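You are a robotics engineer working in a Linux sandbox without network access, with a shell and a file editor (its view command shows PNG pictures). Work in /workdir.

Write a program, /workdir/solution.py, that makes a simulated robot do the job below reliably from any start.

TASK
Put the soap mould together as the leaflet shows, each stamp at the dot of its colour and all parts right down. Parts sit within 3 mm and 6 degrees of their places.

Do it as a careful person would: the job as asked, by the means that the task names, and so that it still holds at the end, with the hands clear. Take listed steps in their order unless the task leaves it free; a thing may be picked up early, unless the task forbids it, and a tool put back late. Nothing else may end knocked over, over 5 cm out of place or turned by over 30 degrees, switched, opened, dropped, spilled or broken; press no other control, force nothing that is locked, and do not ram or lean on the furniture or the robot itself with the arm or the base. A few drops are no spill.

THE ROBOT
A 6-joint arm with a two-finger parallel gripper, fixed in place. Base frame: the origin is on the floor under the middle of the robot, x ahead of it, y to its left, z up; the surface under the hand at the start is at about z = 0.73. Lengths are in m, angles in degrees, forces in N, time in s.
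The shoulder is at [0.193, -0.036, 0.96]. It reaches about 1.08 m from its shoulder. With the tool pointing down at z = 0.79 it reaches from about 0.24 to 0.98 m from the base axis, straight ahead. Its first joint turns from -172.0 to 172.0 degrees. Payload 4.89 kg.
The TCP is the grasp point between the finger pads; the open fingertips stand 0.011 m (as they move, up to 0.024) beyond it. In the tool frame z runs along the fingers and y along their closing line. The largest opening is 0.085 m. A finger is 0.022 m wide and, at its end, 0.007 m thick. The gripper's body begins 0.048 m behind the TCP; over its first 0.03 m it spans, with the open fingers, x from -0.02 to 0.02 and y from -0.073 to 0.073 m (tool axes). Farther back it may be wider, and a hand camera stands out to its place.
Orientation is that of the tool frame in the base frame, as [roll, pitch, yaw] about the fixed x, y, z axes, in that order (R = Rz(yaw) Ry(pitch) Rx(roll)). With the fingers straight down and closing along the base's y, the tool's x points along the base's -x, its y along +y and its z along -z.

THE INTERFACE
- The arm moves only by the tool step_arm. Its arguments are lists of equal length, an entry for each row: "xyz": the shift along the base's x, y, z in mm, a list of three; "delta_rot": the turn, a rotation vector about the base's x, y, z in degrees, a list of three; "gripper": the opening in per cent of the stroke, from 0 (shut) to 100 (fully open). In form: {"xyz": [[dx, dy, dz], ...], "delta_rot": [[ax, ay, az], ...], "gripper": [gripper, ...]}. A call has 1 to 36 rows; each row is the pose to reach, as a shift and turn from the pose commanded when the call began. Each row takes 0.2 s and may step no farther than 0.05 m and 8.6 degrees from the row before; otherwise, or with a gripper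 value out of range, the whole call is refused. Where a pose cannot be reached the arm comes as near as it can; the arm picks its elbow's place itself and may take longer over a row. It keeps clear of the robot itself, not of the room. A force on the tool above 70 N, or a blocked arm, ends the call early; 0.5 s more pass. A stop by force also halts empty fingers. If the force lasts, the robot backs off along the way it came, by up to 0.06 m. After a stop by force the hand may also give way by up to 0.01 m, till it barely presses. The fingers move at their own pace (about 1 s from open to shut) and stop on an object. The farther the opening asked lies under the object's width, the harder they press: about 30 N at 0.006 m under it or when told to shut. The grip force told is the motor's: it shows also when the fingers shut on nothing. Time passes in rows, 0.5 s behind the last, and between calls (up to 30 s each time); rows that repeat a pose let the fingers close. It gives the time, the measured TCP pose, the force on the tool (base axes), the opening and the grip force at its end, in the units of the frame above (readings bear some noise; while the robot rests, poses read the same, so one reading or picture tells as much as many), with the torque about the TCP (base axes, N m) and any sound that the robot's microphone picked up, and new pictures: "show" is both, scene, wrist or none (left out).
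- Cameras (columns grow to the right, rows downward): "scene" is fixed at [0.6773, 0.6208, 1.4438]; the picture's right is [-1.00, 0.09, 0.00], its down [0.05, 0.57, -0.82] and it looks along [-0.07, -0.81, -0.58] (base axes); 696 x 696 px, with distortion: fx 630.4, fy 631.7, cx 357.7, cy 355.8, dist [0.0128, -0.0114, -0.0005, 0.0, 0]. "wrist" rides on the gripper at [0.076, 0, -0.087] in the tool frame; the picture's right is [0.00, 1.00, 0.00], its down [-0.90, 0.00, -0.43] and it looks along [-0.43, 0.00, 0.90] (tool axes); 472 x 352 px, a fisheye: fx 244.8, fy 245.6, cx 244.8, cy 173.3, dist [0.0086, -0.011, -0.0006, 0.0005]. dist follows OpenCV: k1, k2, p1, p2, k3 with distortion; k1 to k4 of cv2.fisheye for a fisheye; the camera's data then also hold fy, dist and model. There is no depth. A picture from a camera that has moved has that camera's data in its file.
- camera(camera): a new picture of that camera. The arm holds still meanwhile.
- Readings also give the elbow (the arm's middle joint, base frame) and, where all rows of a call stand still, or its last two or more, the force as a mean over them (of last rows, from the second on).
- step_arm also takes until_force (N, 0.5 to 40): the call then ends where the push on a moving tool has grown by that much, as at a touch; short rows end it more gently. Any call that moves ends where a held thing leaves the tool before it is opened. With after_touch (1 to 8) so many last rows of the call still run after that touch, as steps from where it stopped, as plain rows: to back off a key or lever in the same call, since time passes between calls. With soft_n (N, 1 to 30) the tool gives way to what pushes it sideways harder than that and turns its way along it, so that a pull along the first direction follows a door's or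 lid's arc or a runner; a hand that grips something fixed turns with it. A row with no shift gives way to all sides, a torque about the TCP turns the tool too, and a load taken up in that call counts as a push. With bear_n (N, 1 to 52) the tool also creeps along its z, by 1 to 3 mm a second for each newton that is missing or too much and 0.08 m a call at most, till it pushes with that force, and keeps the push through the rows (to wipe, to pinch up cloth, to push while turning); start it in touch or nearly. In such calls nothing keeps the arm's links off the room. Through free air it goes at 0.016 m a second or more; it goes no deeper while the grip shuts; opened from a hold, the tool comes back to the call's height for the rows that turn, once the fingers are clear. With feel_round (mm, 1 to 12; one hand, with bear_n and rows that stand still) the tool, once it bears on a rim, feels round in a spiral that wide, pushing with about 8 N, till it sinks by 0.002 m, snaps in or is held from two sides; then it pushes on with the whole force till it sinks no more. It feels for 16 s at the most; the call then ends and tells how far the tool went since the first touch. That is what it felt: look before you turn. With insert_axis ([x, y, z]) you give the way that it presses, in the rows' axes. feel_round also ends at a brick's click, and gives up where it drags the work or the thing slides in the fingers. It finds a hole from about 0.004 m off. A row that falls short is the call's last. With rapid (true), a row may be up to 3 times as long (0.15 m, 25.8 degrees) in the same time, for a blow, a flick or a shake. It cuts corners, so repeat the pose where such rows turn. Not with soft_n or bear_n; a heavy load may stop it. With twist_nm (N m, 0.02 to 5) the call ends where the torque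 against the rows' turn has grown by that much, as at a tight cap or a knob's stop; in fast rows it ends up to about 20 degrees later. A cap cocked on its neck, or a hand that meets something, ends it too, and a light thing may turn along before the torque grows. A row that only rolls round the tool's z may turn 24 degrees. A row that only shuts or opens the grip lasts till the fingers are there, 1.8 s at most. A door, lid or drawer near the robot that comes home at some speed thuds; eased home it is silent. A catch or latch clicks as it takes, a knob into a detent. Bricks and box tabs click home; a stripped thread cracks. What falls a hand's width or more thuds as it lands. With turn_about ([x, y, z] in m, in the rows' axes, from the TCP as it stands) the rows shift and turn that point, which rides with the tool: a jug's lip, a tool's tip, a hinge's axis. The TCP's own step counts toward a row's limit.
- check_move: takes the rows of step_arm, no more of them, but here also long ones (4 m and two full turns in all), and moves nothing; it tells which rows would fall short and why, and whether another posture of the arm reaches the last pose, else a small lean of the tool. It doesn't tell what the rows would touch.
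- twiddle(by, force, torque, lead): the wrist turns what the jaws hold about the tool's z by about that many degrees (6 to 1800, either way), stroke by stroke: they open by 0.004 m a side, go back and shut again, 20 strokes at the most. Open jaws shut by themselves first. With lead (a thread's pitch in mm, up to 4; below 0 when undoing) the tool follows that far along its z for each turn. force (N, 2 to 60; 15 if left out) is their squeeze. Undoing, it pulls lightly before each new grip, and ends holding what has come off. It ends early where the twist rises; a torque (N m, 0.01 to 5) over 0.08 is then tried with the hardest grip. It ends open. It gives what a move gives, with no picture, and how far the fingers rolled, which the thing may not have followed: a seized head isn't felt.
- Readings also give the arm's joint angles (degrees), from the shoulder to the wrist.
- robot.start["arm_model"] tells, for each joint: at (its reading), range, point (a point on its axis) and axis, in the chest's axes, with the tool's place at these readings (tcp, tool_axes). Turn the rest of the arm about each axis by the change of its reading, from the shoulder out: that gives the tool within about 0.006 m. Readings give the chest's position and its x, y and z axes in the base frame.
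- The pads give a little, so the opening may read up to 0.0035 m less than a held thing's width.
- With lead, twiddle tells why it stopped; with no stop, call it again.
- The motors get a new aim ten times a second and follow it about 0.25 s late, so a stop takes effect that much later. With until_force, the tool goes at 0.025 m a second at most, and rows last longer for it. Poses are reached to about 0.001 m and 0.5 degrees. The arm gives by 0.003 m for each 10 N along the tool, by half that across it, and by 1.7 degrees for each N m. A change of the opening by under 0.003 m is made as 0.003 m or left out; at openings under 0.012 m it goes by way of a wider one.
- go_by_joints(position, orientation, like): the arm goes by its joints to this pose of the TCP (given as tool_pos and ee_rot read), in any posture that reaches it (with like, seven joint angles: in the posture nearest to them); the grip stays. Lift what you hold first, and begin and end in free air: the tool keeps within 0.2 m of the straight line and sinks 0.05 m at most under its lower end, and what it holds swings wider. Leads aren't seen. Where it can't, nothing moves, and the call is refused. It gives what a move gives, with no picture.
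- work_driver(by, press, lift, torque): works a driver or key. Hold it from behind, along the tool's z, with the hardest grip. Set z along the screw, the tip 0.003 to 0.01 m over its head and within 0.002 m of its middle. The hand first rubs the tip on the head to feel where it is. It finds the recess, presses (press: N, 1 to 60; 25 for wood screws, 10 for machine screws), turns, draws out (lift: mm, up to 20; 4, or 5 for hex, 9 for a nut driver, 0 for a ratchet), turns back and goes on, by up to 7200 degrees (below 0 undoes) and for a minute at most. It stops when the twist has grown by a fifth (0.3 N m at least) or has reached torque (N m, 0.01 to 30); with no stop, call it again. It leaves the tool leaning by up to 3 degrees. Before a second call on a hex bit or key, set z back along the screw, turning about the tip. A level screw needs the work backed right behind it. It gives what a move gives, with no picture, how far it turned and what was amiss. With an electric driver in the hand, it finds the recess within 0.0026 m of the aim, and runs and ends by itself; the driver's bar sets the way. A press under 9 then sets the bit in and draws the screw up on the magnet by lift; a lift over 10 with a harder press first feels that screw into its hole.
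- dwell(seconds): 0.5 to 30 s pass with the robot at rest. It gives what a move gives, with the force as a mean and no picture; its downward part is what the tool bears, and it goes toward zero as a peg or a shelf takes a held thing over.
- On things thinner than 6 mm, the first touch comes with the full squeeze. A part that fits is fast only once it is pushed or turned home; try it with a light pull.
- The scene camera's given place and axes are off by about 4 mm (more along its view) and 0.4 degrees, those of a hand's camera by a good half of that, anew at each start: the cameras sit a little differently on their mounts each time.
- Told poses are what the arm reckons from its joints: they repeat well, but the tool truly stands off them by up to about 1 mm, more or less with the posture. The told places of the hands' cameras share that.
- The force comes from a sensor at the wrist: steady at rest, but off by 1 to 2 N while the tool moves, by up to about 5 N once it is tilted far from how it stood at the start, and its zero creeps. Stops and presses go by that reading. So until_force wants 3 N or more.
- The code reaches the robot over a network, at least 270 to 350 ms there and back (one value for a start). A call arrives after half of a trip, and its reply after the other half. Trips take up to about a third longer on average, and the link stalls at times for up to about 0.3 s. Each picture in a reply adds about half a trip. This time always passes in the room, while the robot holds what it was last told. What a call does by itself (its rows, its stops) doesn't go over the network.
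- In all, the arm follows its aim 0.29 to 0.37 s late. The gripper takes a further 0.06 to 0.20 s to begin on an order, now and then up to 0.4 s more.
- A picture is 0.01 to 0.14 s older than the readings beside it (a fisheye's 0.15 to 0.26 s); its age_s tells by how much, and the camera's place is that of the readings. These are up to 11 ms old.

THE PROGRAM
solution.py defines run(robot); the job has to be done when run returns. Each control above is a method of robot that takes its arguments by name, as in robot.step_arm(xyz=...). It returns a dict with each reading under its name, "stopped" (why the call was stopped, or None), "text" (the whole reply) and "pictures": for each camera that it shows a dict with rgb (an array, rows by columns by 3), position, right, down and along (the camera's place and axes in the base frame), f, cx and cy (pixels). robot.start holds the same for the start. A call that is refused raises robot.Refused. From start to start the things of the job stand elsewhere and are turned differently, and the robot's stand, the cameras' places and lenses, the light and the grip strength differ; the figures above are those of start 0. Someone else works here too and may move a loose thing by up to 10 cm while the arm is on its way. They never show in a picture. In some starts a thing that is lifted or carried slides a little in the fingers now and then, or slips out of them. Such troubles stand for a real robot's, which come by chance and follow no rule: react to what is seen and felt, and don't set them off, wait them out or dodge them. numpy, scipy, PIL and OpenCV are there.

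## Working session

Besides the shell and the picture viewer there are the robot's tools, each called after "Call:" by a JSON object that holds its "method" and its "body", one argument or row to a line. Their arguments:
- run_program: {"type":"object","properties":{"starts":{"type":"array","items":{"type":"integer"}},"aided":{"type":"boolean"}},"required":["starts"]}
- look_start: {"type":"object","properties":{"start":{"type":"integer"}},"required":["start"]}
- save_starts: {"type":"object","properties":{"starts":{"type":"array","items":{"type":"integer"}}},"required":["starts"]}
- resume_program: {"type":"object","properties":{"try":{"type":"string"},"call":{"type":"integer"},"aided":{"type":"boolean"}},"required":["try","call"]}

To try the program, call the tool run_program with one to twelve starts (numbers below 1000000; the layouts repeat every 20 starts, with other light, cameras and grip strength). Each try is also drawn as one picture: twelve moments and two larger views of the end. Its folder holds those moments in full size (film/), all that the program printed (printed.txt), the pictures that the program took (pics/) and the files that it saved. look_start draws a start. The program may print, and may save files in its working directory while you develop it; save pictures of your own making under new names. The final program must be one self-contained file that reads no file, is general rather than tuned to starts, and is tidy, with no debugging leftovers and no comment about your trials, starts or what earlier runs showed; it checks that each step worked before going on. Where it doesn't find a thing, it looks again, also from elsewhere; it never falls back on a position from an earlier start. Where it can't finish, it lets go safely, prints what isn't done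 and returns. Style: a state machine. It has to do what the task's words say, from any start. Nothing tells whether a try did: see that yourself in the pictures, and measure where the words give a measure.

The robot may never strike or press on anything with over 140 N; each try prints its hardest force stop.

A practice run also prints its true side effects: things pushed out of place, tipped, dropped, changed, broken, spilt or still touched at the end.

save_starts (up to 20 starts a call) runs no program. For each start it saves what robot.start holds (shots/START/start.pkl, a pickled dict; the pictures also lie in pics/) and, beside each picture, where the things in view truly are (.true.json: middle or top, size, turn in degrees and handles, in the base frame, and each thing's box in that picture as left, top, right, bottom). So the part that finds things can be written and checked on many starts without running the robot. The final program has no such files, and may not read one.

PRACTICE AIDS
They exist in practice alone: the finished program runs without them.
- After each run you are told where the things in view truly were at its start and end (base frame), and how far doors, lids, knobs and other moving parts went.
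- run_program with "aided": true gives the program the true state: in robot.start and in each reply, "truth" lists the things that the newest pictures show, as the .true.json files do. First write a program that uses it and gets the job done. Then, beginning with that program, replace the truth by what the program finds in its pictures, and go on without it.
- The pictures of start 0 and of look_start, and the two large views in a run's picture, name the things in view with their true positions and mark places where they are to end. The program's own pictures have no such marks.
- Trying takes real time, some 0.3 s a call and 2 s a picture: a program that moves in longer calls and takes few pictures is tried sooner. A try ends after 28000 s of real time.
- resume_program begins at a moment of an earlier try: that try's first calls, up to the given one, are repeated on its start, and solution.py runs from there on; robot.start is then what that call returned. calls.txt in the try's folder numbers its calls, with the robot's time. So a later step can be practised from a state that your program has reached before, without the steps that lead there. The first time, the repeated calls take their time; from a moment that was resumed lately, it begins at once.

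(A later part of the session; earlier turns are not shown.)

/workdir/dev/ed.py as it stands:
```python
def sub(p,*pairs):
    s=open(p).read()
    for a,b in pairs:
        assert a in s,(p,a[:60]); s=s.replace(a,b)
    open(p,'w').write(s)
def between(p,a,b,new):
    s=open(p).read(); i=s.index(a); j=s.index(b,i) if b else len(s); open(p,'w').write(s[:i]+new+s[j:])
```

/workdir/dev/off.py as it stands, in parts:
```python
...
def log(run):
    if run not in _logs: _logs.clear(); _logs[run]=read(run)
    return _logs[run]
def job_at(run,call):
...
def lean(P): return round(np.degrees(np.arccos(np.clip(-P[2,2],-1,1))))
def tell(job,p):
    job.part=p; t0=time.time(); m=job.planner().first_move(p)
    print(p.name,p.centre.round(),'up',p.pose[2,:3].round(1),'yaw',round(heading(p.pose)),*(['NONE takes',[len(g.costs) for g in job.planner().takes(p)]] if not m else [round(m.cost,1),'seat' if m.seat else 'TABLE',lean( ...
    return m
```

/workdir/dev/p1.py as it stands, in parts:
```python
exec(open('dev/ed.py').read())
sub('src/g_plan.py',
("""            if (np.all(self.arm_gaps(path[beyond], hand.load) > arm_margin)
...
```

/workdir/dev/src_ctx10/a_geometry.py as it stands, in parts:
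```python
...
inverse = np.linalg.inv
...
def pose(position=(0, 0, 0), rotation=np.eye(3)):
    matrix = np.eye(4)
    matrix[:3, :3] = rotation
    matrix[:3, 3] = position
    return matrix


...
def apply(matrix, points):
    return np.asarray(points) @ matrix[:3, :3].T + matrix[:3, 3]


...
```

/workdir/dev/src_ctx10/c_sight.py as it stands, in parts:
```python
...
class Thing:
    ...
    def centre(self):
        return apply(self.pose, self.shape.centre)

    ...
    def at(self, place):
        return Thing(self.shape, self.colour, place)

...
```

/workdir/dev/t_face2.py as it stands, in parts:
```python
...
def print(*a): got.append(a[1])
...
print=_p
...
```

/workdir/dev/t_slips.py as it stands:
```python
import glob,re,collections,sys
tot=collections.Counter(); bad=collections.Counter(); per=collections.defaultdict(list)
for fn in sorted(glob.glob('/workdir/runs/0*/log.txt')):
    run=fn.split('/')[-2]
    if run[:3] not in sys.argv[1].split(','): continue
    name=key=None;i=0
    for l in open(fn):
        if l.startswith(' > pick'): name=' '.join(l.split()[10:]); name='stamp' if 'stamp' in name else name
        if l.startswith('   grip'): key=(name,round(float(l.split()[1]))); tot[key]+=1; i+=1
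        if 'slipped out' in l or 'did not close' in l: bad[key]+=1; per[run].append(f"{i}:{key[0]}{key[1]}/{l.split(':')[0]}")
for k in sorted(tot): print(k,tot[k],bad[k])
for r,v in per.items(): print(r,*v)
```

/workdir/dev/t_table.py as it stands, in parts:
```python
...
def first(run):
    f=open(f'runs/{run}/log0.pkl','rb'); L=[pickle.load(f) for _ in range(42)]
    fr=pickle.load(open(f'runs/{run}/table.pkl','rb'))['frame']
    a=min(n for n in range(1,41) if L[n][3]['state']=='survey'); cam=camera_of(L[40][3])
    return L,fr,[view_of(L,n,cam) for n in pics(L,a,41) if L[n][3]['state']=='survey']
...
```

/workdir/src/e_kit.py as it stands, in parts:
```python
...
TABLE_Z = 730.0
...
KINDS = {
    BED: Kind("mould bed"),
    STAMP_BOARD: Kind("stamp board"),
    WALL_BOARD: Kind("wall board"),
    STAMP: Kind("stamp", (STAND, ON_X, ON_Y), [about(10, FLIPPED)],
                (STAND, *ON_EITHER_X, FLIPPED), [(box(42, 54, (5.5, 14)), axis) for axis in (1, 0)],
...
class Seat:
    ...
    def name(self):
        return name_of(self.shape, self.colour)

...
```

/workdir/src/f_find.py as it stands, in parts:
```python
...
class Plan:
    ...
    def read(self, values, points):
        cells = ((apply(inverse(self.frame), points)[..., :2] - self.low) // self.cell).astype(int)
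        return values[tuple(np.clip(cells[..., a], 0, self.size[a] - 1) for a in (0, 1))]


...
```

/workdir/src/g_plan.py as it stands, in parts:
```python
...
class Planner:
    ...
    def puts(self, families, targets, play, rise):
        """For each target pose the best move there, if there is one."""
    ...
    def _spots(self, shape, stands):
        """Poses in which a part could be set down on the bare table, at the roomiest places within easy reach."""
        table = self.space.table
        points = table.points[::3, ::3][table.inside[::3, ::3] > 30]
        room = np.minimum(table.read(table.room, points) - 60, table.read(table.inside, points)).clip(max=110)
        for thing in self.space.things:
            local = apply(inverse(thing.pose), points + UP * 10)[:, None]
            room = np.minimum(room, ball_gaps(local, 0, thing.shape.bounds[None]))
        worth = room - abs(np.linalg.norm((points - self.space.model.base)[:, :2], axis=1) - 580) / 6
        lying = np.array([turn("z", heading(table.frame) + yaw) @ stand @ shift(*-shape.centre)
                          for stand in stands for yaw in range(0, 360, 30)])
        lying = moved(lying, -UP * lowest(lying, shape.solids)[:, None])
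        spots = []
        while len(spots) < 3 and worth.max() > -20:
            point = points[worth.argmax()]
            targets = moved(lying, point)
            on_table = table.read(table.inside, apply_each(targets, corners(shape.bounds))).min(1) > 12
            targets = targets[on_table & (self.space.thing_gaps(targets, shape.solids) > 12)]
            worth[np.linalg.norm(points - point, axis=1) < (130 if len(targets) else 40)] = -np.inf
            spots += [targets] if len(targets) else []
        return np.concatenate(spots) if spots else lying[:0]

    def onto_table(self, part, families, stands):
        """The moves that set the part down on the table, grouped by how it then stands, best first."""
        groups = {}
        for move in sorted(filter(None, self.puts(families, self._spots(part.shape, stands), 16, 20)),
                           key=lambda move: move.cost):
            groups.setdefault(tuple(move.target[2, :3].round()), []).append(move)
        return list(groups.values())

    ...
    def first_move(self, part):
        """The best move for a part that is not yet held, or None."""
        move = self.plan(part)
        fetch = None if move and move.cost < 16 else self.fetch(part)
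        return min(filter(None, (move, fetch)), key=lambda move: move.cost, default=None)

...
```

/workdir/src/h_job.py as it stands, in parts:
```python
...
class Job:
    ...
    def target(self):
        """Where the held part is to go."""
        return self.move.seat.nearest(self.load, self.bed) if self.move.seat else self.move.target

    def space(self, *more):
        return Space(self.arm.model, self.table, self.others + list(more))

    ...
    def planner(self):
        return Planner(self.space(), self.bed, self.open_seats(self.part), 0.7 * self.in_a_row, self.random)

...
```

View /workdir/dev/a.png

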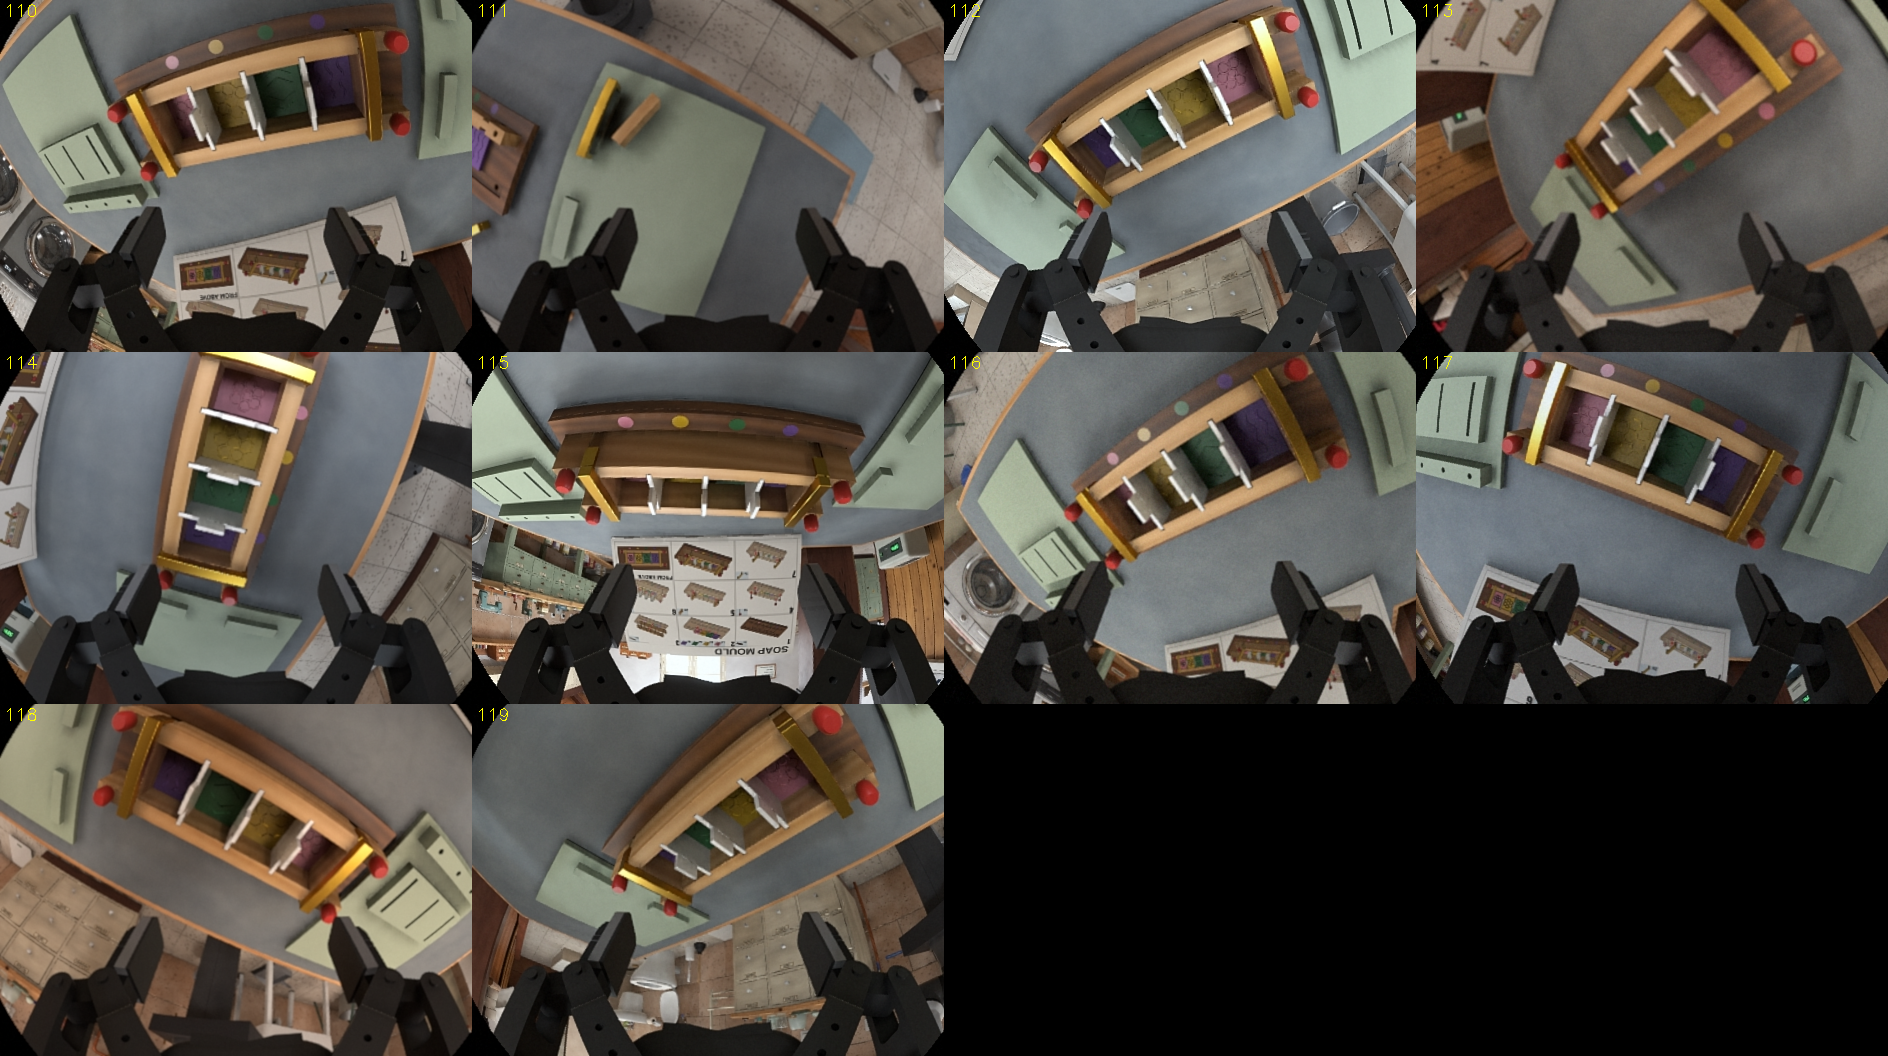

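```bash
cd /workdir; cp -r src dev/src_ctx11; grep -l "set_down.*long wall" runs/02[0-4]*/log.txt runs/016*/log.txt; grep -h -B3 -A2 "set_down.*long wall" runs/023*/log.txt | cut -c1-220 | head -40; python3 dev/t_slips.py 016,020,021,023,024; grep -n "class Table" -A62 src/f_find.py; sed -n 125,191p src/d_arm.py
```

```text
runs/020_start52/log.txt
runs/020_start72/log.txt
runs/020_start74/log.txt
runs/020_start78/log.txt
runs/021_start93/log.txt
runs/023_start91/log.txt
runs/023_start92/log.txt
runs/023_start98/log.txt
runs/024_start106/log.txt
runs/016_start51/log.txt
runs/016_start53/log.txt
runs/016_start58/log.txt
runs/016_start66/log.txt
   grip 45.0 45.1 [-0.7  0.3 -0.2  0.3 -0.2 -0.2]
 > lift call 375 pic 146 t 831 cpu 117 long wall
 > carry call 377 pic 146 t 834 cpu 117 long wall
 > set_down call 380 pic 147 t 846 cpu 117 long wall
   down 0.0
 > inspect call 385 pic 148 t 854 cpu 117 long wall
--
   grip 45.0 44.7 [ 0.3  0.1  0.5 -0.1 -0.2 -0.3]
 > lift call 279 pic 101 t 600 cpu 87 long wall
 > carry call 281 pic 101 t 603 cpu 87 long wall
 > set_down call 285 pic 102 t 620 cpu 87 long wall
   down 0.3
 > inspect call 290 pic 103 t 629 cpu 87 long wall
--
 > lift call 262 pic 93 t 590 cpu 71 long wall
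   HELD 39.6 [  0.7   0.1  13.1 -23.9   0.3   0.1]
 > carry call 265 pic 94 t 593 cpu 74 long wall
 > set_down call 268 pic 95 t 608 cpu 74 long wall
   down -3.8
 > inspect call 273 pic 96 t 618 cpu 74 long wall
('divider', 4) 142 6
('divider', 24) 1 0
('divider', 26) 1 0
('divider', 65) 4 2
('long wall', 16) 101 3
('long wall', 45) 15 1
('pin', 17) 189 0
('short wall', 12) 102 0
('short wall', 40) 5 0
('short wall', 65) 22 2
('stamp', 42) 70 9
('stamp', 54) 178 16
('yoke', 10) 10 0
('yoke', 12) 116 7
016_start51 3:stamp54/lift
016_start53 1:stamp42/lift
016_start55 14:short wall65/lift
016_start59 3:stamp42/carry 20:yoke12/lift
016_start69 2:stamp42/carry 4:stamp54/carry
020_start52 2:stamp54/pick 15:short wall65/lift
020_start64 2:stamp54/line_up 3:stamp54/lift 5:stamp54/carry
020_start72 3:stamp54/insert
020_start74 4:stamp54/lift 6:long wall16/lift
020_start76 6:long wall16/carry
021_start82 1:stamp54/carry 19:yoke12/carry
021_start83 2:stamp42/carry
021_start85 1:stamp42/carry
021_start86 1:stamp42/carry 4:stamp54/lift
021_start93 1:stamp42/line_up 16:divider4/carry 18:divider4/lift 20:divider65/carry 21:divider65/lift
023_start84 17:yoke12/lift
023_start87 13:divider4/lift
023_start90 16:divider4/carry 19:yoke12/lift 22:yoke12/lift 24:yoke12/carry 27:yoke12/lift
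023_start91 4:stamp54/lift 6:long wall16/lift 8:long wall45/carry
023_start92 3:stamp54/carry
023_start99 3:stamp54/carry
024_start101 15:divider4/lift
024_start102 1:stamp42/carry
024_start105 1:stamp42/carry 3:stamp54/carry
024_start106 5:stamp54/insert
024_start107 2:stamp54/carry 15:divider4/carry
38:class Table(Plan):
39-    """How far each place lies inside the table top, and how far from the tall things behind the bed."""
40-
41-    def __init__(self, frame, views):
42-        super().__init__(frame, 1800, 1200, 6)
43-        share = vote(views, [colour_map(view, ("table", "board")) for view in views], self.points)
44-        under_bed = np.all(abs(self.local[..., :2]) < BED.size[:2] / 2 + 12, -1)
45-        plain, glimpsed = (ndimage.binary_opening(share > least, disc(2)) | under_bed for least in (0.6, 0.25))
46-        near = ndimage.binary_propagation(under_bed, mask=ndimage.binary_dilation(plain, disc(9)))
47-        bare = np.uint8(ndimage.binary_propagation(plain & near, mask=glimpsed))
48-        top = cv2.fillConvexPoly(np.zeros_like(bare), cv2.convexHull(cv2.findNonZero(bare)), 1) > 0
49-        low = ndimage.binary_fill_holes(cv2.morphologyEx(bare, cv2.MORPH_CLOSE, disc(14)))
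50-        tall = np.logical_or.accumulate(~low & (self.local[..., 1] > 110), 1)
51-        self.inside = ndimage.distance_transform_edt(top & ~tall) * self.cell
52-        self.room = ndimage.distance_transform_edt(~tall) * self.cell
53-
54-    def mask(self, view):
55-        """The pixels of a view that have the table top behind them."""
56-        rows, columns, seen = view.locate(self.points[self.inside > 0])
57-        mask = np.zeros(view.usable.shape, np.uint8)
58-        mask[rows[seen], columns[seen]] = 1
59-        return cv2.morphologyEx(mask, cv2.MORPH_CLOSE, disc(12))
60-
61-
62-def flat_places(shape, colours, views, plan, count=1, ground=()):
63-    """The likeliest level places of a big flat thing, but for a half turn, each with its score."""
64-    maps = [colour_map(view, colours) - colour_map(view, ground) for view in views]
65-    seen = vote(views, maps, plan.points + UP * shape.solids[0, 1, 2])
66-    span = int(np.linalg.norm(shape.size) / 2 / plan.cell) + 6
67-    offsets = (np.indices((2 * span + 1,) * 2).transpose(1, 2, 0) - span) * plan.cell
68-    yaws, scores, places = range(0, 180, 3), [], []
69-    for yaw in yaws:
70-        beyond = np.max(abs(offsets @ turn("z", yaw)[:2, :2]) - shape.size[:2] / 2, -1)
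71-        inner, outer = beyond < 0, (beyond > 0) & (beyond < 25)
72-        scores.append(cv2.filter2D(seen, -1, np.float32(inner / inner.sum() - outer / outer.sum())))
73-    scores = np.array(scores)
74-    for _ in range(count):
75-        yaw, row, column = np.unravel_index(scores.argmax(), scores.shape)
76-        places.append((scores.max(), plan.frame @ shift(*plan.local[row, column]) @ turn("z", yaws[yaw])))
77-        scores[:, np.linalg.norm(plan.local - plan.local[row, column], axis=-1) < shape.size[:2].min()] = -1
78-    return places
79-
80-
81-def find_boards(views, table, known):
82-    """The two boards, told apart by their racks."""
83-    fits = []
84-    for _, place in flat_places(WALL_BOARD, ("board",), views, table, 2, ground=("table",)):
85-        tries = [Thing(shape, "board", place @ half) for shape in (STAMP_BOARD, WALL_BOARD) for half in HALF_TURNS]
86-        near = views_of(tries[0], views)
87-        for board in tries * bool(near):
88-            align([board], near, known, slack=LEVEL)
89-        fits.append([(credit(board, near, known), board) for board in tries])
90-    pairs = [pair for pair in itertools.product(*fits) if pair[0][1].shape is not pair[1][1].shape]
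91-    return [board for worth, board in max(pairs, key=lambda pair: pair[0][0] + pair[1][0]) if worth > 0.05]
92-
93-
94-def read_dots(bed, views):
95-    """How well the bed's dots match the stamps' colours, and in which order they do so best."""
96-    spots = apply(bed.pose, [grid(box(6, 6, 0), 2) + (x, DOT_Y, BED_TOP) for x in POCKETS])
97-    hues = unit(np.array([np.mean(TINTS[colour][:2], 0) for colour in STAMP_COLOURS]))
98-    likeness, count = np.zeros((4, 4)), np.full((4, 1), 1e-9)
99-    for view in views:
100-        rows, columns, seen = view.locate(spots)
        tools = self.tools(first + shares[:, None] * (last - first))
        tools[:, 2, 3] = start[2, 3] + shares * (end[2, 3] - start[2, 3])
        tools = moved(tools, self.inward(tools) * bow * np.sin(np.pi * shares)[:, None])
        tools[-1] = end
        return tools

    def inward(self, tools):
        return unit((self.base - tools[..., :3, 3]) * (1, 1, 0))


def straight(start, end, step):
    """Poses on the straight way to the end, so many mm apart; a degree counts as 5.5 mm."""
    twist = to_twist(inverse(start) @ end)
    length = max(np.linalg.norm(twist[:3]), np.degrees(np.linalg.norm(twist[3:])) * 5.5)
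    count = int(length / step) + 1
    return [start @ from_twist(twist * (i + 1) / count) for i in range(count)]


class Arm:
    """Moves the tool along given poses, always reckoning from its latest readings."""

    def __init__(self, robot):
        self.robot = robot
        self.model = Kinematics(robot.start)
        self._read(robot.start)
        self.jaws = 85.0

    def _read(self, reply):
        rotation = Rotation.from_euler("xyz", reply["ee_rot"], degrees=True).as_matrix()
        self.tool = pose(np.array(reply["tool_pos"]) * 1000, rotation)
        self.opening = reply["opening"] * 1000
        self.stopped = reply.get("stopped")

    def _step(self, rows, **options):
        turns = Rotation.from_matrix(rows[:, :3, :3] @ self.tool[:3, :3].T)
        self._read(self.robot.step_arm(xyz=(rows[:, :3, 3] - self.tool[:3, 3]).tolist(),
                                       delta_rot=turns.as_rotvec(degrees=True).tolist(),
                                       gripper=[self.jaws / 0.85] * len(rows), **options))

    def run(self, rows, **options):
        """Steps through the poses; says whether the last one was reached without a stop."""
        rows = [row for last, goal in zip([self.tool, *rows], rows) for row in straight(last, goal, 41)]
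        for start in range(0, len(rows), 36):
            chunk = np.array(rows[start:start + 36])
            self._step(chunk, **options)
            distance, angle = gap_between(self.tool, chunk[-1])
            if self.stopped or distance > 5 or angle > 3:
                return False
        return True

    def go(self, target, step=20.0, **options):
        return self.run(straight(self.tool, target, step), **options)

    def follow(self, path):
        """Goes along close-set poses in the longest rows that are allowed."""
        rows, last = [], self.tool
        for here, ahead in zip(path, [*path[1:], None]):
            if ahead is None or np.any(np.array(gap_between(last, ahead)) > (40, 7.2)):
                rows.append(here)
                last = here
        return self.run(rows)

    def set_jaws(self, opening):
        self.jaws = float(np.clip(opening, 0, 85))
        self._step(np.array([self.tool] * 2))
```

```bash
cd /workdir; cat > dev/t_upw.py <<'EOF'
import sys,re
exec(open('/workdir/dev/off.py').read())
cases=[]
for run in '020_start52 020_start72 020_start74 021_start93 023_start91 023_start92 024_start106 016_start51 016_start53 016_start66 020_start76'.split():
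    last=None
    for l in open(f'runs/{run}/log.txt'):
        if l.startswith(' > pick') and 'long wall' in l: last=int(l.split()[3])
        if l.startswith(' > set_down') and 'long wall' in l: cases.append((run,last))
jobs=[]
for run,call in cases:
    try: job=job_at(run,call)
    except Exception as e: print(run,call,e); continue
    print(run,call,end=' '); m=tell(job,job.part)
    c=job.part.at(m.target).centre
    print('    inside',job.table.read(job.table.inside,c).round(),'room',job.table.read(job.table.room,c).round(),'local',apply(inverse(job.frame),c).round(),'bed inside',job.table.read(job.table.inside,job.bed.centre).round())
    jobs.append((run,call,job.table.__dict__,[(KINDS[t.shape].name,t.colour,t.pose,t is job.part) for t in job.mould+job.boards+job.loose],c))
pickle.dump(jobs,open('dev/upw.pkl','wb'))
EOF
python3 dev/t_upw.py
```

```text
020_start52 276 long wall [1015. -138.  745.] up [-0.   1.  -0.1] yaw 117 13.0 TABLE 47 45 grasp at [16. 16. 22.] w 45.0 slant 0 to [ 531. -446.  868.] [1. 0. 0.] 2.4s
    inside 90.0 room 416.0 local [  93. -147.  138.] bed inside 245.0
020_start72 291 long wall [1015. -138.  744.] up [-0.   1.  -0.1] yaw 117 13.3 TABLE 47 45 grasp at [16. 18. 22.] w 45.0 slant 0 to [ 634. -346.  868.] [1. 0. 0.] 2.3s
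    inside 95.0 room 384.0 local [ -51. -147.  138.] bed inside 239.0
020_start74 296 long wall [910.  31. 746.] up [ 0.  -1.  -0.1] yaw -80 12.1 TABLE 28 60 grasp at [ 11. -17.  22.] w 45.0 slant 0 to [ 568. -167.  868.] [1. 0. 0.] 3.7s
    inside 78.0 room 393.0 local [ -69. -129.  138.] bed inside 204.0
021_start93 223 long wall [1032.   50.  738.] up [-0.  1. -0.] yaw 123 13.9 TABLE 45 45 grasp at [16. 20. 22.] w 45.0 slant 0 to [ 619. -208.  868.] [1. 0. 0.] 2.3s
    inside 93.0 room 396.0 local [  21. -147.  138.] bed inside 245.0
023_start91 367 long wall [868.  79. 750.] up [ 0.  1. -0.] yaw 112 13.3 TABLE 30 60 grasp at [11. 21. 22.] w 45.0 slant 0 to [ 239. -572.  868.] [1. 0. 0.] 4.7s
    inside 84.0 room 164.0 local [489. -39. 138.] bed inside 222.0
023_start92 271 long wall [1015. -139.  745.] up [-0.   1.  -0.1] yaw 117 13.2 TABLE 47 45 grasp at [16. 18. 22.] w 45.0 slant 0 to [ 549. -396.  868.] [1. 0. 0.] 1.9s
    inside 90.0 room 412.0 local [  57. -147.  138.] bed inside 245.0
024_start106 260 long wall [1050.   10.  745.] up [-0.   1.  -0.1] yaw 116 31.2 TABLE 46 46 grasp at [43. 21. 21.] w 45.0 slant -8 to [ 594. -227.  738.] [0. 1. 0.] 7.2s
    inside 72.0 room 432.0 local [  21. -129.    8.] bed inside 204.0
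024_start106 285 long wall [ 610. -246.  738.] up [-0.  1. -0.] yaw 45 13.3 TABLE 30 60 grasp at [-11.  21.  22.] w 45.0 slant 0 to [ 264. -588.  868.] [-1.  0.  0.] 3.8s
    inside 84.0 room 216.0 local [489. -93. 138.] bed inside 204.0
016_start51 247 list index out of range
016_start51 307 list index out of range
016_start53 253 list index out of range
016_start53 348 list index out of range
016_start66 236 list index out of range
016_start66 262 list index out of range
```

```bash
cd /workdir; python3 dev/t_land.py 020,021,023,024 2>&1 | cut -c1-170
```

```text
52 496 short wall   lift w 65 row 4 4 [-0. -0. 80.] z 841 lean 16 land [   4.   -7. -105.] tool [-1.  8.] tilt 90
64 82 green stamp  line w 54 row 5 5 [ -1.   0. -21.] z 768 lean 0 land [ -8.  -8. -10.] tool [11. -0.] tilt 11
64 122 green stamp  lift w 54 row 3 3 [ 0.  0. 63.] z 838 lean 12 land [-25. -23. -77.] tool [34.  1.] tilt 4
64 196 yellow stamp carr w 54 row 18 23 [222. 107. -12.] z 835 lean 0 land [-76. -23. -80.] tool [79.  8.] tilt 145
74 146 pink stamp   lift w 54 row 4 4 [ 0.  0. 18.] z 761 lean 33 land [ -1.   1. -18.] tool [-1. -1.] tilt 29
74 228 long wall    lift w 16 row 4 4 [ 0.  0. 79.] z 858 lean 7 land [  35.    7. -112.] tool [-1. 35.] tilt 94
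76 222 long wall    carr w 16 row 5 15 [-268. -340.  -14.] z 858 lean 32 land [ 30.  67. -94.] tool [-57. -27.] tilt 0
82 47 green stamp  carr w 54 row 10 11 [331.  94. -12.] z 835 lean 0 land [-55. -30. -76.] tool [-61. -16.] tilt 0
82 647 yoke         carr w 12 row 10 10 [-193.  -37.   -6.] z 839 lean 0 land [ 32.  11. -41.] tool [-16.  30.] tilt 90
83 81 purple stamp carr w 42 row 12 14 [343. 237. -12.] z 835 lean 1 land [-37. -51. -76.] tool [-15. -62.] tilt 0
85 48 green stamp  carr w 42 row 11 11 [320.  27. -13.] z 829 lean 0 land [-58. -30. -70.] tool [ 18. -63.] tilt 0
86 48 green stamp  carr w 42 row 21 21 [282. 102. -11.] z 824 lean 0 land [ -6. -12. -65.] tool [ -6. -12.] tilt 0
86 163 pink stamp   lift w 54 row 4 4 [-0.  0. 81.] z 842 lean 21 land [-468. -380. -835.] tool [-598.   71.] tilt 0
93 52 purple stamp line w 42 row 2 2 [ 0.  1. -6.] z 762 lean 1 land [-1.  1. -8.] tool [1. 0.] tilt 0
93 586 divider      carr w 4 row 6 7 [141. 147.  -6.] z 855 lean 0 land [ -98.    2. -112.] tool [ 69. -70.] tilt 65
93 656 divider      lift w 4 row 3 3 [ 0. -0. 51.] z 857 lean 0 land [  1.   2. -87.] tool [1. 2.] tilt 4
93 730 divider      carr w 65 row 17 26 [ 54. 172. -23.] z 843 lean 9 land [ 23. -14. -97.] tool [-27.  -3.] tilt 76
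93 770 divider      lift w 65 row 4 4 [-0.  0. 80.] z 845 lean 21 land [  -7.    9. -113.] tool [ 9. -7.] tilt 90
84 557 yoke         lift w 12 row 3 4 [ 0.  0. 81.] z 817 lean 0 land [ -8.   5. -81.] tool [3. 9.] tilt 90
87 431 divider      lift w 4 row 3 3 [ 0. -0. 51.] z 857 lean 0 land [ -1.  -2. -87.] tool [-0. -2.] tilt 4
90 512 divider      carr w 4 row 6 14 [281. 303.  -7.] z 856 lean 0 land [-46. -35. -98.] tool [  8. -57.] tilt 90
90 606 yoke         lift w 12 row 1 4 [-20.  34.  79.] z 770 lean 0 land [ 11.  -6. -24.] tool [ -8. -10.] tilt 0
90 704 yoke         lift w 12 row 5 5 [81. -0. 81.] z 845 lean 0 land [ -11.   15. -100.] tool [18. -6.] tilt 90
90 770 yoke         carr w 12 row 11 26 [215. 199. -17.] z 869 lean 43 land [ -37.  -12. -121.] tool [ 37. -14.] tilt 90
90 858 yoke         lift w 12 row 5 5 [81.  0. 81.] z 845 lean 0 land [ -5. -37. -99.] tool [-37.   5.] tilt 180
91 142 purple stamp lift w 54 row 4 4 [ 0. -0. 80.] z 841 lean 20 land [  10.  -75. -104.] tool [-28. -70.] tilt 0
91 248 long wall    lift w 16 row 3 3 [-0.  0. 68.] z 850 lean 0 land [  1.  -1. -86.] tool [ 1. -0.] tilt 0
91 333 long wall    carr w 45 row 8 36 [-330. -568.  117.] z 960 lean 32 land [   2.   38. -210.] tool [-31.  -9.] tilt 90
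92 112 pink stamp   carr w 54 row 4 28 [263. 101. -11.] z 838 lean 8 land [-12. -10. -89.] tool [ -0. -15.] tilt 0
99 114 purple stamp carr w 54 row 16 18 [400. 327. -14.] z 842 lean 3 land [-41. -44. -81.] tool [ 59. -11.] tilt 7
01 487 divider      lift w 4 row 1 3 [-0.  0. 51.] z 818 lean 0 land [ -1.  -0. -48.] tool [ 0. -1.] tilt 2
02 47 green stamp  carr w 42 row 10 10 [254. 157. -12.] z 823 lean 1 land [-44. -42. -64.] tool [  3. -61.] tilt 12
05 84 green stamp  carr w 42 row 2 3 [ -0.  -1. -37.] z 808 lean 1 land [  1.  -1. -54.] tool [-1.  0.] tilt 0
05 164 purple stamp carr w 54 row 15 15 [347. 245. -11.] z 824 lean 0 land [ 52.  24. -65.] tool [-54. -19.] tilt 180
06 186 pink stamp   inse w 54 row 36 36 [-0.  1. -3.] z 762 lean 5 land [-1.  1. -8.] tool [0. 2.] tilt 0
07 80 yellow stamp carr w 54 row 4 16 [199. 120. -12.] z 835 lean 0 land [  4. -25. -77.] tool [ 6. 24.] tilt 42
07 504 divider      carr w 4 row 1 11 [200. 239.  -6.] z 856 lean 0 land [-21. -14. -86.] tool [  5. -25.] tilt 3
```

```bash
cd /workdir; sed -n 1,37p src/f_find.py; python3 - <<'EOF'
exec(open('dev/ed.py').read())
sub('src/g_plan.py',
('''    def onto_table(self, part, families, stands):
        """The moves that set the part down on the table, grouped by how it then stands, best first."""
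        groups = {}
        for move in sorted(filter(None, self.puts(families, self._spots(part.shape, stands), 16, 20)),
                           key=lambda move: move.cost):
''','''    def _topple_cost(self, part):
        """What speaks against standing a part where it would reach over the table's edge if it fell flat."""
        table, thinnest = self.space.table, part.pose[:3, part.shape.size.argmin()]
        fallen = part.centre + np.linspace(-2, 2, 9)[:, None] * (part.centre[2] - TABLE_Z) * thinnest
        return 1.5 * np.sum(table.read(table.inside, fallen) < 15)

    def onto_table(self, part, families, stands):
        """The moves that set the part down on the table, grouped by how it then stands, best first."""
        moves = [replace(move, cost=move.cost + self._topple_cost(part.at(move.target)))
                 for move in self.puts(families, self._spots(part.shape, stands), 16, 20) if move]
        groups = {}
        for move in sorted(moves, key=lambda move: move.cost):
'''))
s=open('dev/t_upw.py').read()
s=s.replace(" 016_start51 016_start53 016_start66 020_start76","").replace("    jobs.append","    print('    thin',(inverse(job.frame)@m.target)[:3,1].round(2),'top edge',(inverse(job.frame)@m.target)[:3,2].round(2),'topple',job.planner()._topple_cost(job.part.at(m.target)))\n    jobs.append")
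open('dev/t_upw.py','w').write(s)
EOF
python3 dev/t_upw.py
```

```text
# ---------------------------------------------------------------- finding things

def disc(radius):
    return cv2.getStructuringElement(cv2.MORPH_ELLIPSE, (2 * radius + 1, 2 * radius + 1))


def colour_map(view, colours):
    smooth = cv2.GaussianBlur(view.rgb, (0, 0), 0.7)
    return sum(view.camera.chance(colour, smooth) for colour in colours)


def vote(views, maps, points):
    """The mean of the views' maps at the points; a single view counts half."""
    total, count = np.zeros(points.shape[:-1], np.float32), 0
    for view, values in zip(views, maps):
        rows, columns, seen = view.locate(points)
        total += values[rows, columns] * seen
        count = count + seen
    return total / np.maximum(count, min(2, len(views)))


class Plan:
    """A grid of level points round a frame's origin."""

    def __init__(self, frame, length, depth, cell):
        self.frame, self.cell = frame, cell
        self.low, self.size = np.array([-length / 2, -depth / 2]), (length // cell, depth // cell)
        self.local = grid(box(length, depth, 0), cell).reshape(*self.size, 3)
        self.points = apply(frame, self.local)

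    def read(self, values, points):
        cells = ((apply(inverse(self.frame), points)[..., :2] - self.low) // self.cell).astype(int)
        return values[tuple(np.clip(cells[..., a], 0, self.size[a] - 1) for a in (0, 1))]


020_start52 276 long wall [1015. -138.  745.] up [-0.   1.  -0.1] yaw 117 13.1 TABLE 47 45 grasp at [16. 16. 22.] w 45.0 slant 0 to [ 525. -456.  868.] [1. 0. 0.] 2.3s
    inside 90.0 room 416.0 local [  93. -147.  138.] bed inside 245.0
    thin [-1.  0.  0.] top edge [-0. -1.  0.] topple 0.0
020_start72 291 long wall [1015. -138.  744.] up [-0.   1.  -0.1] yaw 117 13.3 TABLE 47 45 grasp at [16. 18. 22.] w 45.0 slant 0 to [ 533. -465.  868.] [1. 0. 0.] 2.0s
    inside 102.0 room 404.0 local [  93. -129.  138.] bed inside 239.0
    thin [-1.  0.  0.] top edge [-0. -1.  0.] topple 0.0
020_start74 296 long wall [910.  31. 746.] up [ 0.  -1.  -0.1] yaw -80 12.2 TABLE 28 60 grasp at [ 11. -17.  22.] w 45.0 slant 0 to [ 530. -157.  868.] [1. 0. 0.] 3.9s
    inside 78.0 room 393.0 local [ -69. -129.  138.] bed inside 204.0
    thin [ 1. -0.  0.] top edge [0. 1. 0.] topple 0.0
021_start93 223 long wall [1032.   50.  738.] up [-0.  1. -0.] yaw 123 13.9 TABLE 45 45 grasp at [16. 20. 22.] w 45.0 slant 0 to [ 543. -341.  868.] [1. 0. 0.] 2.1s
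    inside 120.0 room 400.0 local [ 147. -111.  138.] bed inside 245.0
    thin [-1.  0.  0.] top edge [-0. -1.  0.] topple 0.0
023_start91 367 long wall [868.  79. 750.] up [ 0.  1. -0.] yaw 112 13.3 TABLE 30 60 grasp at [11. 21. 22.] w 45.0 slant 0 to [604. -70. 868.] [1. 0. 0.] 4.4s
    inside 78.0 room 420.0 local [-105. -147.  138.] bed inside 222.0
    thin [-1.  0.  0.] top edge [-0. -1.  0.] topple 0.0
023_start92 271 long wall [1015. -139.  745.] up [-0.   1.  -0.1] yaw 117 13.3 TABLE 47 45 grasp at [16. 18. 22.] w 45.0 slant 0 to [ 547. -428.  868.] [1. 0. 0.] 2.1s
    inside 90.0 room 412.0 local [  57. -147.  138.] bed inside 245.0
    thin [-1.  0.  0.] top edge [-0. -1.  0.] topple 0.0
024_start106 260 long wall [1050.   10.  745.] up [-0.   1.  -0.1] yaw 116 31.2 TABLE 46 46 grasp at [43. 21. 21.] w 45.0 slant -8 to [ 594. -227.  738.] [0. 1. 0.] 7.4s
    inside 72.0 room 432.0 local [  21. -129.    8.] bed inside 204.0
    thin [-0. -0.  1.] top edge [0. 1. 0.] topple 0.0
024_start106 285 long wall [ 610. -246.  738.] up [-0.  1. -0.] yaw 45 13.2 TABLE 30 60 grasp at [11. 21. 22.] w 45.0 slant 0 to [ 584. -296.  868.] [1. 0. 0.] 3.9s
    inside 72.0 room 441.0 local [  75. -129.  138.] bed inside 204.0
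    thin [-1.  0.  0.] top edge [-0. -1.  0.] topple 0.0
```

```bash
cd /workdir; python3 - <<'EOF'
exec(open('dev/ed.py').read())
sub('src/g_plan.py',
('''        points = table.points[::3, ::3][table.inside[::3, ::3] > 30]
        room = np.minimum(table.read(table.room, points) - 60, table.read(table.inside, points)).clip(max=110)
''','''        points = table.points[::3, ::3][table.inside[::3, ::3] > 30]
        brink = max(abs(stand[2, :3]) @ shape.size for stand in stands) / 5     # what is tall keeps off the edge
        room = np.minimum(table.read(table.room, points) - 60, table.read(table.inside, points) - brink).clip(max=110)
'''))
EOF
python3 dev/t_upw.py
```

```text
020_start52 276 long wall [1015. -138.  745.] up [-0.   1.  -0.1] yaw 117 13.1 TABLE 47 45 grasp at [16. 16. 22.] w 45.0 slant 0 to [ 550. -458.  868.] [1. 0. 0.] 2.5s
    inside 109.0 room 393.0 local [  75. -129.  138.] bed inside 245.0
    thin [-1.  0.  0.] top edge [-0. -1.  0.] topple 0.0
020_start72 291 long wall [1015. -138.  744.] up [-0.   1.  -0.1] yaw 117 13.3 TABLE 47 45 grasp at [16. 18. 22.] w 45.0 slant 0 to [ 572. -455.  868.] [1. 0. 0.] 2.0s
    inside 125.0 room 376.0 local [  57. -111.  138.] bed inside 239.0
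    thin [-1.  0.  0.] top edge [-0. -1.  0.] topple 0.0
020_start74 296 long wall [910.  31. 746.] up [ 0.  -1.  -0.1] yaw -80 12.3 TABLE 28 60 grasp at [ 11. -17.  22.] w 45.0 slant 0 to [ 755. -372.  868.] [1. 0. 0.] 2.7s
    inside 132.0 room 132.0 local [-87. 141. 138.] bed inside 204.0
    thin [-0.87  0.5   0.  ] top edge [-0.5  -0.87  0.  ] topple 0.0
021_start93 223 long wall [1032.   50.  738.] up [-0.  1. -0.] yaw 123 13.9 TABLE 45 45 grasp at [16. 20. 22.] w 45.0 slant 0 to [ 543. -341.  868.] [1. 0. 0.] 1.8s
    inside 120.0 room 400.0 local [ 147. -111.  138.] bed inside 245.0
    thin [-1.  0.  0.] top edge [-0. -1.  0.] topple 0.0
023_start91 367 long wall [868.  79. 750.] up [ 0.  1. -0.] yaw 112 13.5 TABLE 30 60 grasp at [11. 21. 22.] w 45.0 slant 0 to [ 668. -413.  868.] [1. 0. 0.] 4.4s
    inside 153.0 room 153.0 local [ 93. 141. 138.] bed inside 222.0
    thin [-1.  0.  0.] top edge [-0. -1.  0.] topple 0.0
023_start92 271 long wall [1015. -139.  745.] up [-0.   1.  -0.1] yaw 117 13.3 TABLE 47 45 grasp at [16. 18. 22.] w 45.0 slant 0 to [ 518. -503.  868.] [1. 0. 0.] 1.7s
    inside 120.0 room 398.0 local [ 129. -111.  138.] bed inside 245.0
    thin [-1.  0.  0.] top edge [-0. -1.  0.] topple 0.0
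024_start106 260 long wall [1050.   10.  745.] up [-0.   1.  -0.1] yaw 116 31.6 TABLE 46 46 grasp at [43. 21. 21.] w 45.0 slant -8 to [ 317. -652.  738.] [0. 1. 0.] 6.9s
    inside 84.0 room 150.0 local [489. -21.   8.] bed inside 204.0
    thin [ 0. -0.  1.] top edge [-1.  0.  0.] topple 0.0
024_start106 285 long wall [ 610. -246.  738.] up [-0.  1. -0.] yaw 45 13.6 TABLE 45 45 grasp at [16. 20. 22.] w 45.0 slant 0 to [ 797. -489.  868.] [1. 0. 0.] 3.1s
    inside 153.0 room 153.0 local [ 57. 159. 138.] bed inside 204.0
    thin [-0.87 -0.5   0.  ] top edge [ 0.5  -0.87  0.  ] topple 0.0
```

```bash
cd /workdir; python3 - <<'EOF'
exec(open('dev/ed.py').read())
sub('src/g_plan.py',
('''    def _topple_cost(self, part):
        """What speaks against standing a part where it would reach over the table's edge if it fell flat."""
''','''    def _spot_cost(self, part):
        """What speaks against a part's place: it is far from the bed, or would reach over the edge if it fell flat."""
'''),
('''        return 1.5 * np.sum(table.read(table.inside, fallen) < 15)
''','''        return np.linalg.norm(part.centre - self.bed.centre) / 400 + 1.5 * np.sum(table.read(table.inside, fallen) < 15)
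'''),
('self._topple_cost(','self._spot_cost('))
EOF
sed -i 's/_topple_cost/_spot_cost/' dev/t_upw.py; cat dev/lib.py
cat > dev/t_sd.py <<'EOF'
import sys,re
exec(open('/workdir/dev/off.py').read())
if sys.argv[1]=='old': exec(open('dev/src_ctx11/g_plan.py').read())
for run in sorted(r for r in os.listdir('runs') if r[:3] in ('020','021','023','024')):
    last=None;cases=[]
    for l in open(f'runs/{run}/log.txt'):
        if l.startswith(' > pick'): last=int(l.split()[3])
        if l.startswith(' > set_down'): cases.append(last)
    for call in cases:
        try: job=job_at(run,call)
        except Exception as e: print(run,call,e); continue
        p=job.part; m=job.planner().first_move(p)
        if not m: print(run,call,p.name,'NONE'); continue
        c=p.at(m.target).centre
        print(run[9:],call,p.name[:12],round(m.cost,1),'seat' if m.seat else 'T',lean(p.pose@m.grasp),lean(m.target@m.grasp),m.width,m.slant,'in',job.table.read(job.table.inside,c).round(),apply(inverse(job.frame),c).round().astype(int),flush=True)
EOF
python3 dev/t_sd.py old > /tmp/old.txt 2>&1 & python3 dev/t_sd.py new > /tmp/new.txt 2>&1; wait; paste -d'|' /tmp/old.txt <(cut -d' ' -f3- /tmp/new.txt)
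```

```text
import sys,glob,pickle,time,os
sys.path.insert(0,'/workdir/dev')
for _f in sorted(glob.glob('/workdir/src/*.py')): exec(compile(open(_f).read(),_f,'exec'))
from mont import mont
np.set_printoptions(suppress=True,precision=2,linewidth=170)
Still running in the background as job /tmp/bash_jobs.1000/192ba45d9645 (pid 6637).
```

```bash
cd /workdir; paste -d'|' /tmp/old.txt <(cut -d' ' -f3- /tmp/new.txt); top -bn1 | head -12
```

```text
52 176 green stamp 6.7 T 34 0 42.0 0 in 90.0 [  93 -147    7]|green stamp 7.1 T 34 0 42.0 0 in 95.0 [  57 -147    7]
52 276 long wall 13.0 T 47 45 45.0 0 in 90.0 [  93 -147  138]|long wall 13.6 T 47 45 45.0 0 in 109.0 [  75 -129  138]
52 530 short wall 14.3 T 0 0 65.0 0 in 90.0 [  93 -147    6]|short wall 15.0 T 0 0 65.0 0 in 96.0 [  39 -147    6]
52 554 short wall 10.3 T 30 60 65.0 0 in 90.0 [  93 -147   20]|short wall 10.7 T 30 60 65.0 0 in 96.0 [  39 -147   20]
64 259 yellow stamp 25.0 T 35 45 54.0 0 in 84.0 [  39 -147   21]|yellow stamp 25.4 T 35 45 54.0 0 in 84.0 [  39 -147   21]
70 139 pink stamp 6.3 T 32 0 42.0 0 in 90.0 [ 489 -147    7]|pink stamp 6.6 T 32 0 42.0 0 in 90.0 [  57 -129    7]
70 571 yoke 5.2 T 8 15 12.0 0 in 90.0 [ 489 -147   16]|yoke 5.6 T 8 15 12.0 0 in 87.0 [ -15 -129   16]
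72 192 green stamp 6.7 T 34 0 42.0 0 in 95.0 [ -51 -147    7]|green stamp 7.1 T 34 0 42.0 0 in 95.0 [ -51 -147    7]
72 291 long wall 13.3 T 47 45 45.0 0 in 95.0 [ -51 -147  138]|long wall 13.8 T 47 45 45.0 0 in 125.0 [  57 -111  138]
72 500 short wall 14.4 T 15 0 65.0 0 in 95.0 [ -51 -147    6]|short wall 15.3 T 15 0 65.0 0 in 102.0 [  93 -129    6]
72 524 short wall 10.2 T 30 60 65.0 0 in 102.0 [  93 -129   20]|short wall 10.6 T 30 60 65.0 0 in 102.0 [  93 -129   20]
74 296 long wall 12.1 T 28 60 45.0 0 in 78.0 [ -69 -129  138]|long wall 12.8 T 28 60 45.0 0 in 132.0 [-87 141 138]
78 239 long wall 10.6 T 29 32 16.0 -32 in 72.0 [ -15 -147   22]|long wall 11.5 T 29 32 16.0 -32 in 84.0 [489 -57  22]
78 449 short wall 7.3 T 45 45 12.0 0 in 84.0 [ 489 -129   20]|short wall 7.7 T 45 45 12.0 0 in 90.0 [ -51 -129   20]
79 170 pink stamp 6.2 T 32 0 42.0 0 in 78.0 [ 111 -129    7]|pink stamp 6.6 T 32 0 42.0 0 in 84.0 [  75 -129    7]
79 602 yoke 21.7 T 45 45 10.0 0 in 78.0 [ 111 -129   47]|yoke 22.3 T 45 45 10.0 0 in 90.0 [ -69 -129   47]
79 631 yoke 9.0 T 45 45 12.0 0 in 78.0 [ 111 -129   16]|yoke 9.4 T 45 45 12.0 0 in 90.0 [ -69 -129   16]
82 197 pink stamp 6.8 T 8 15 42.0 0 in 84.0 [507 -57   7]|pink stamp 7.0 T 8 15 42.0 0 in 84.0 [  39 -147    7]
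83 429 short wall 19.6 T 15 15 65.0 0 in 90.0 [ 489 -129    6]|short wall 27.1 T 15 15 65.0 0 in 90.0 [ -87 -129    6]
83 453 short wall 14.2 T 0 0 40.0 0 in 90.0 [ 489 -129    6]|short wall 15.1 T 0 0 40.0 0 in 90.0 [ -87 -129    6]
83 477 short wall 10.1 T 30 60 65.0 0 in 90.0 [ 489 -129   20]|short wall 10.6 T 30 60 65.0 0 in 90.0 [ 129 -129   20]
83 670 yoke 5.4 T 15 15 12.0 0 in 90.0 [ 489 -129   16]|yoke 5.7 T 15 15 12.0 0 in 90.0 [ -33 -129   16]
85 403 short wall 4.3 T 15 15 12.0 0 in 78.0 [ 111 -129   20]|short wall 4.7 T 15 15 12.0 0 in 84.0 [  57 -129   20]
85 459 short wall 4.5 T 15 30 12.0 0 in 78.0 [ 111 -129   20]|short wall 4.9 T 15 30 12.0 0 in 84.0 [  57 -129   20]
89 540 yoke 20.2 T 30 60 10.0 0 in 72.0 [  21 -147   47]|yoke 21.0 T 30 60 10.0 0 in 90.0 [  75 -129   47]
89 563 yoke 9.0 T 45 45 12.0 0 in 72.0 [  21 -147   16]|yoke 9.3 T 45 45 12.0 0 in 84.0 [ -69 -129   16]
93 223 long wall 13.9 T 45 45 45.0 0 in 93.0 [  21 -147  138]|long wall 14.4 T 45 45 45.0 0 in 114.0 [   3 -129  138]
93 520 short wall 4.6 T 25 30 65.0 0 in 93.0 [  21 -147   20]|short wall 5.0 T 25 30 65.0 0 in 93.0 [  21 -147   20]
93 800 divider 41.0 T 0 0 65.0 0 in 93.0 [  21 -147    2]|divider 41.4 T 0 0 65.0 0 in 93.0 [  21 -147    2]
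97 425 short wall 14.2 T 0 0 65.0 0 in 87.0 [ -87 -165    6]|short wall 15.0 T 0 0 65.0 0 in 101.0 [  57 -129    6]
97 449 short wall 10.0 T 30 60 65.0 0 in 84.0 [  57 -147   20]|short wall 10.4 T 30 60 65.0 0 in 101.0 [  57 -129   20]
84 624 yoke 58.7 T 17 17 10.0 -8 in 85.0 [  21 -147    6]|yoke 59.9 T 17 17 10.0 -8 in 89.0 [  39 -147    6]
84 649 yoke 19.1 T 30 60 10.0 0 in 85.0 [  21 -147   47]|yoke 20.0 T 30 60 10.0 0 in 96.0 [-123 -129   47]
84 673 yoke 9.0 T 45 45 12.0 0 in 85.0 [  21 -147   16]|yoke 9.4 T 45 45 12.0 0 in 96.0 [-123 -129   16]
90 134 pink stamp 6.7 T 30 0 42.0 0 in 90.0 [ 489 -129    7]|pink stamp 7.0 T 30 0 42.0 0 in 90.0 [  57 -129    7]
90 542 divider 40.8 T 0 0 65.0 0 in 90.0 [ 489 -129    2]|divider 41.4 T 0 0 65.0 0 in 72.0 [ -33 -147    2]
90 666 yoke 5.2 T 7 15 12.0 0 in 90.0 [ 489 -129   16]|yoke 5.6 T 7 15 12.0 0 in 87.0 [ -51 -129   16]
90 734 yoke 15.4 T 34 45 10.0 0 in 90.0 [ 489 -129   47]|yoke 16.1 T 34 45 10.0 0 in 87.0 [ -51 -129   47]
90 800 yoke 18.9 T 30 60 10.0 0 in 72.0 [ -33 -147   47]|
90 824 yoke 8.9 T 45 45 12.0 0 in 90.0 [ 489 -129   16]|
90 888 yoke 20.3 T 30 60 12.0 0 in 90.0 [ 489 -129   47]|
90 912 yoke 8.9 T 60 30 12.0 0 in 90.0 [ 489 -129   16]|
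91 367 long wall 13.3 T 30 60 45.0 0 in 84.0 [489 -39 138]|
92 174 green stamp 6.7 T 34 0 42.0 0 in 90.0 [  57 -147    7]|
92 271 long wall 13.2 T 47 45 45.0 0 in 90.0 [  57 -147  138]|
top - 13:58:58 up  8:26,  0 users,  load average: 2.16, 1.95, 1.21
Tasks: 83 total, 3 running, 80 sleep, 0 d-sleep, 0 stopped, 0 zombie
%Cpu(s): 97.6 us,  2.4 sy,  0.0 ni,  0.0 id,  0.0 wa,  0.0 hi,  0.0 si,  0.0 st 
MiB Mem :   3984.7 total,   2506.3 free,    903.9 used,    818.1 buff/cache     
MiB Swap:      0.0 total,      0.0 free,      0.0 used.   3080.8 avail Mem 

  PID USER      PR  NI    VIRT    RES    SHR S  %CPU  %MEM     TIME+ COMMAND
 6643 agent     20   0  697452 328328  48404 R  97.1   8.0   9:39.52 python3.13
 6644 agent     20   0  702120 332648  48432 R  92.2   8.2   9:37.93 python3.13
 2922 root      20   0   22048  16440   5612 S   4.9   0.4   3:03.13 python3.13
    1 root      10 -10   66336  13672   9952 S   0.0   0.3   3:07.54 process_a+
    2 root      20   0       0      0      0 S   0.0   0.0   0:00.01 kthreadd
```

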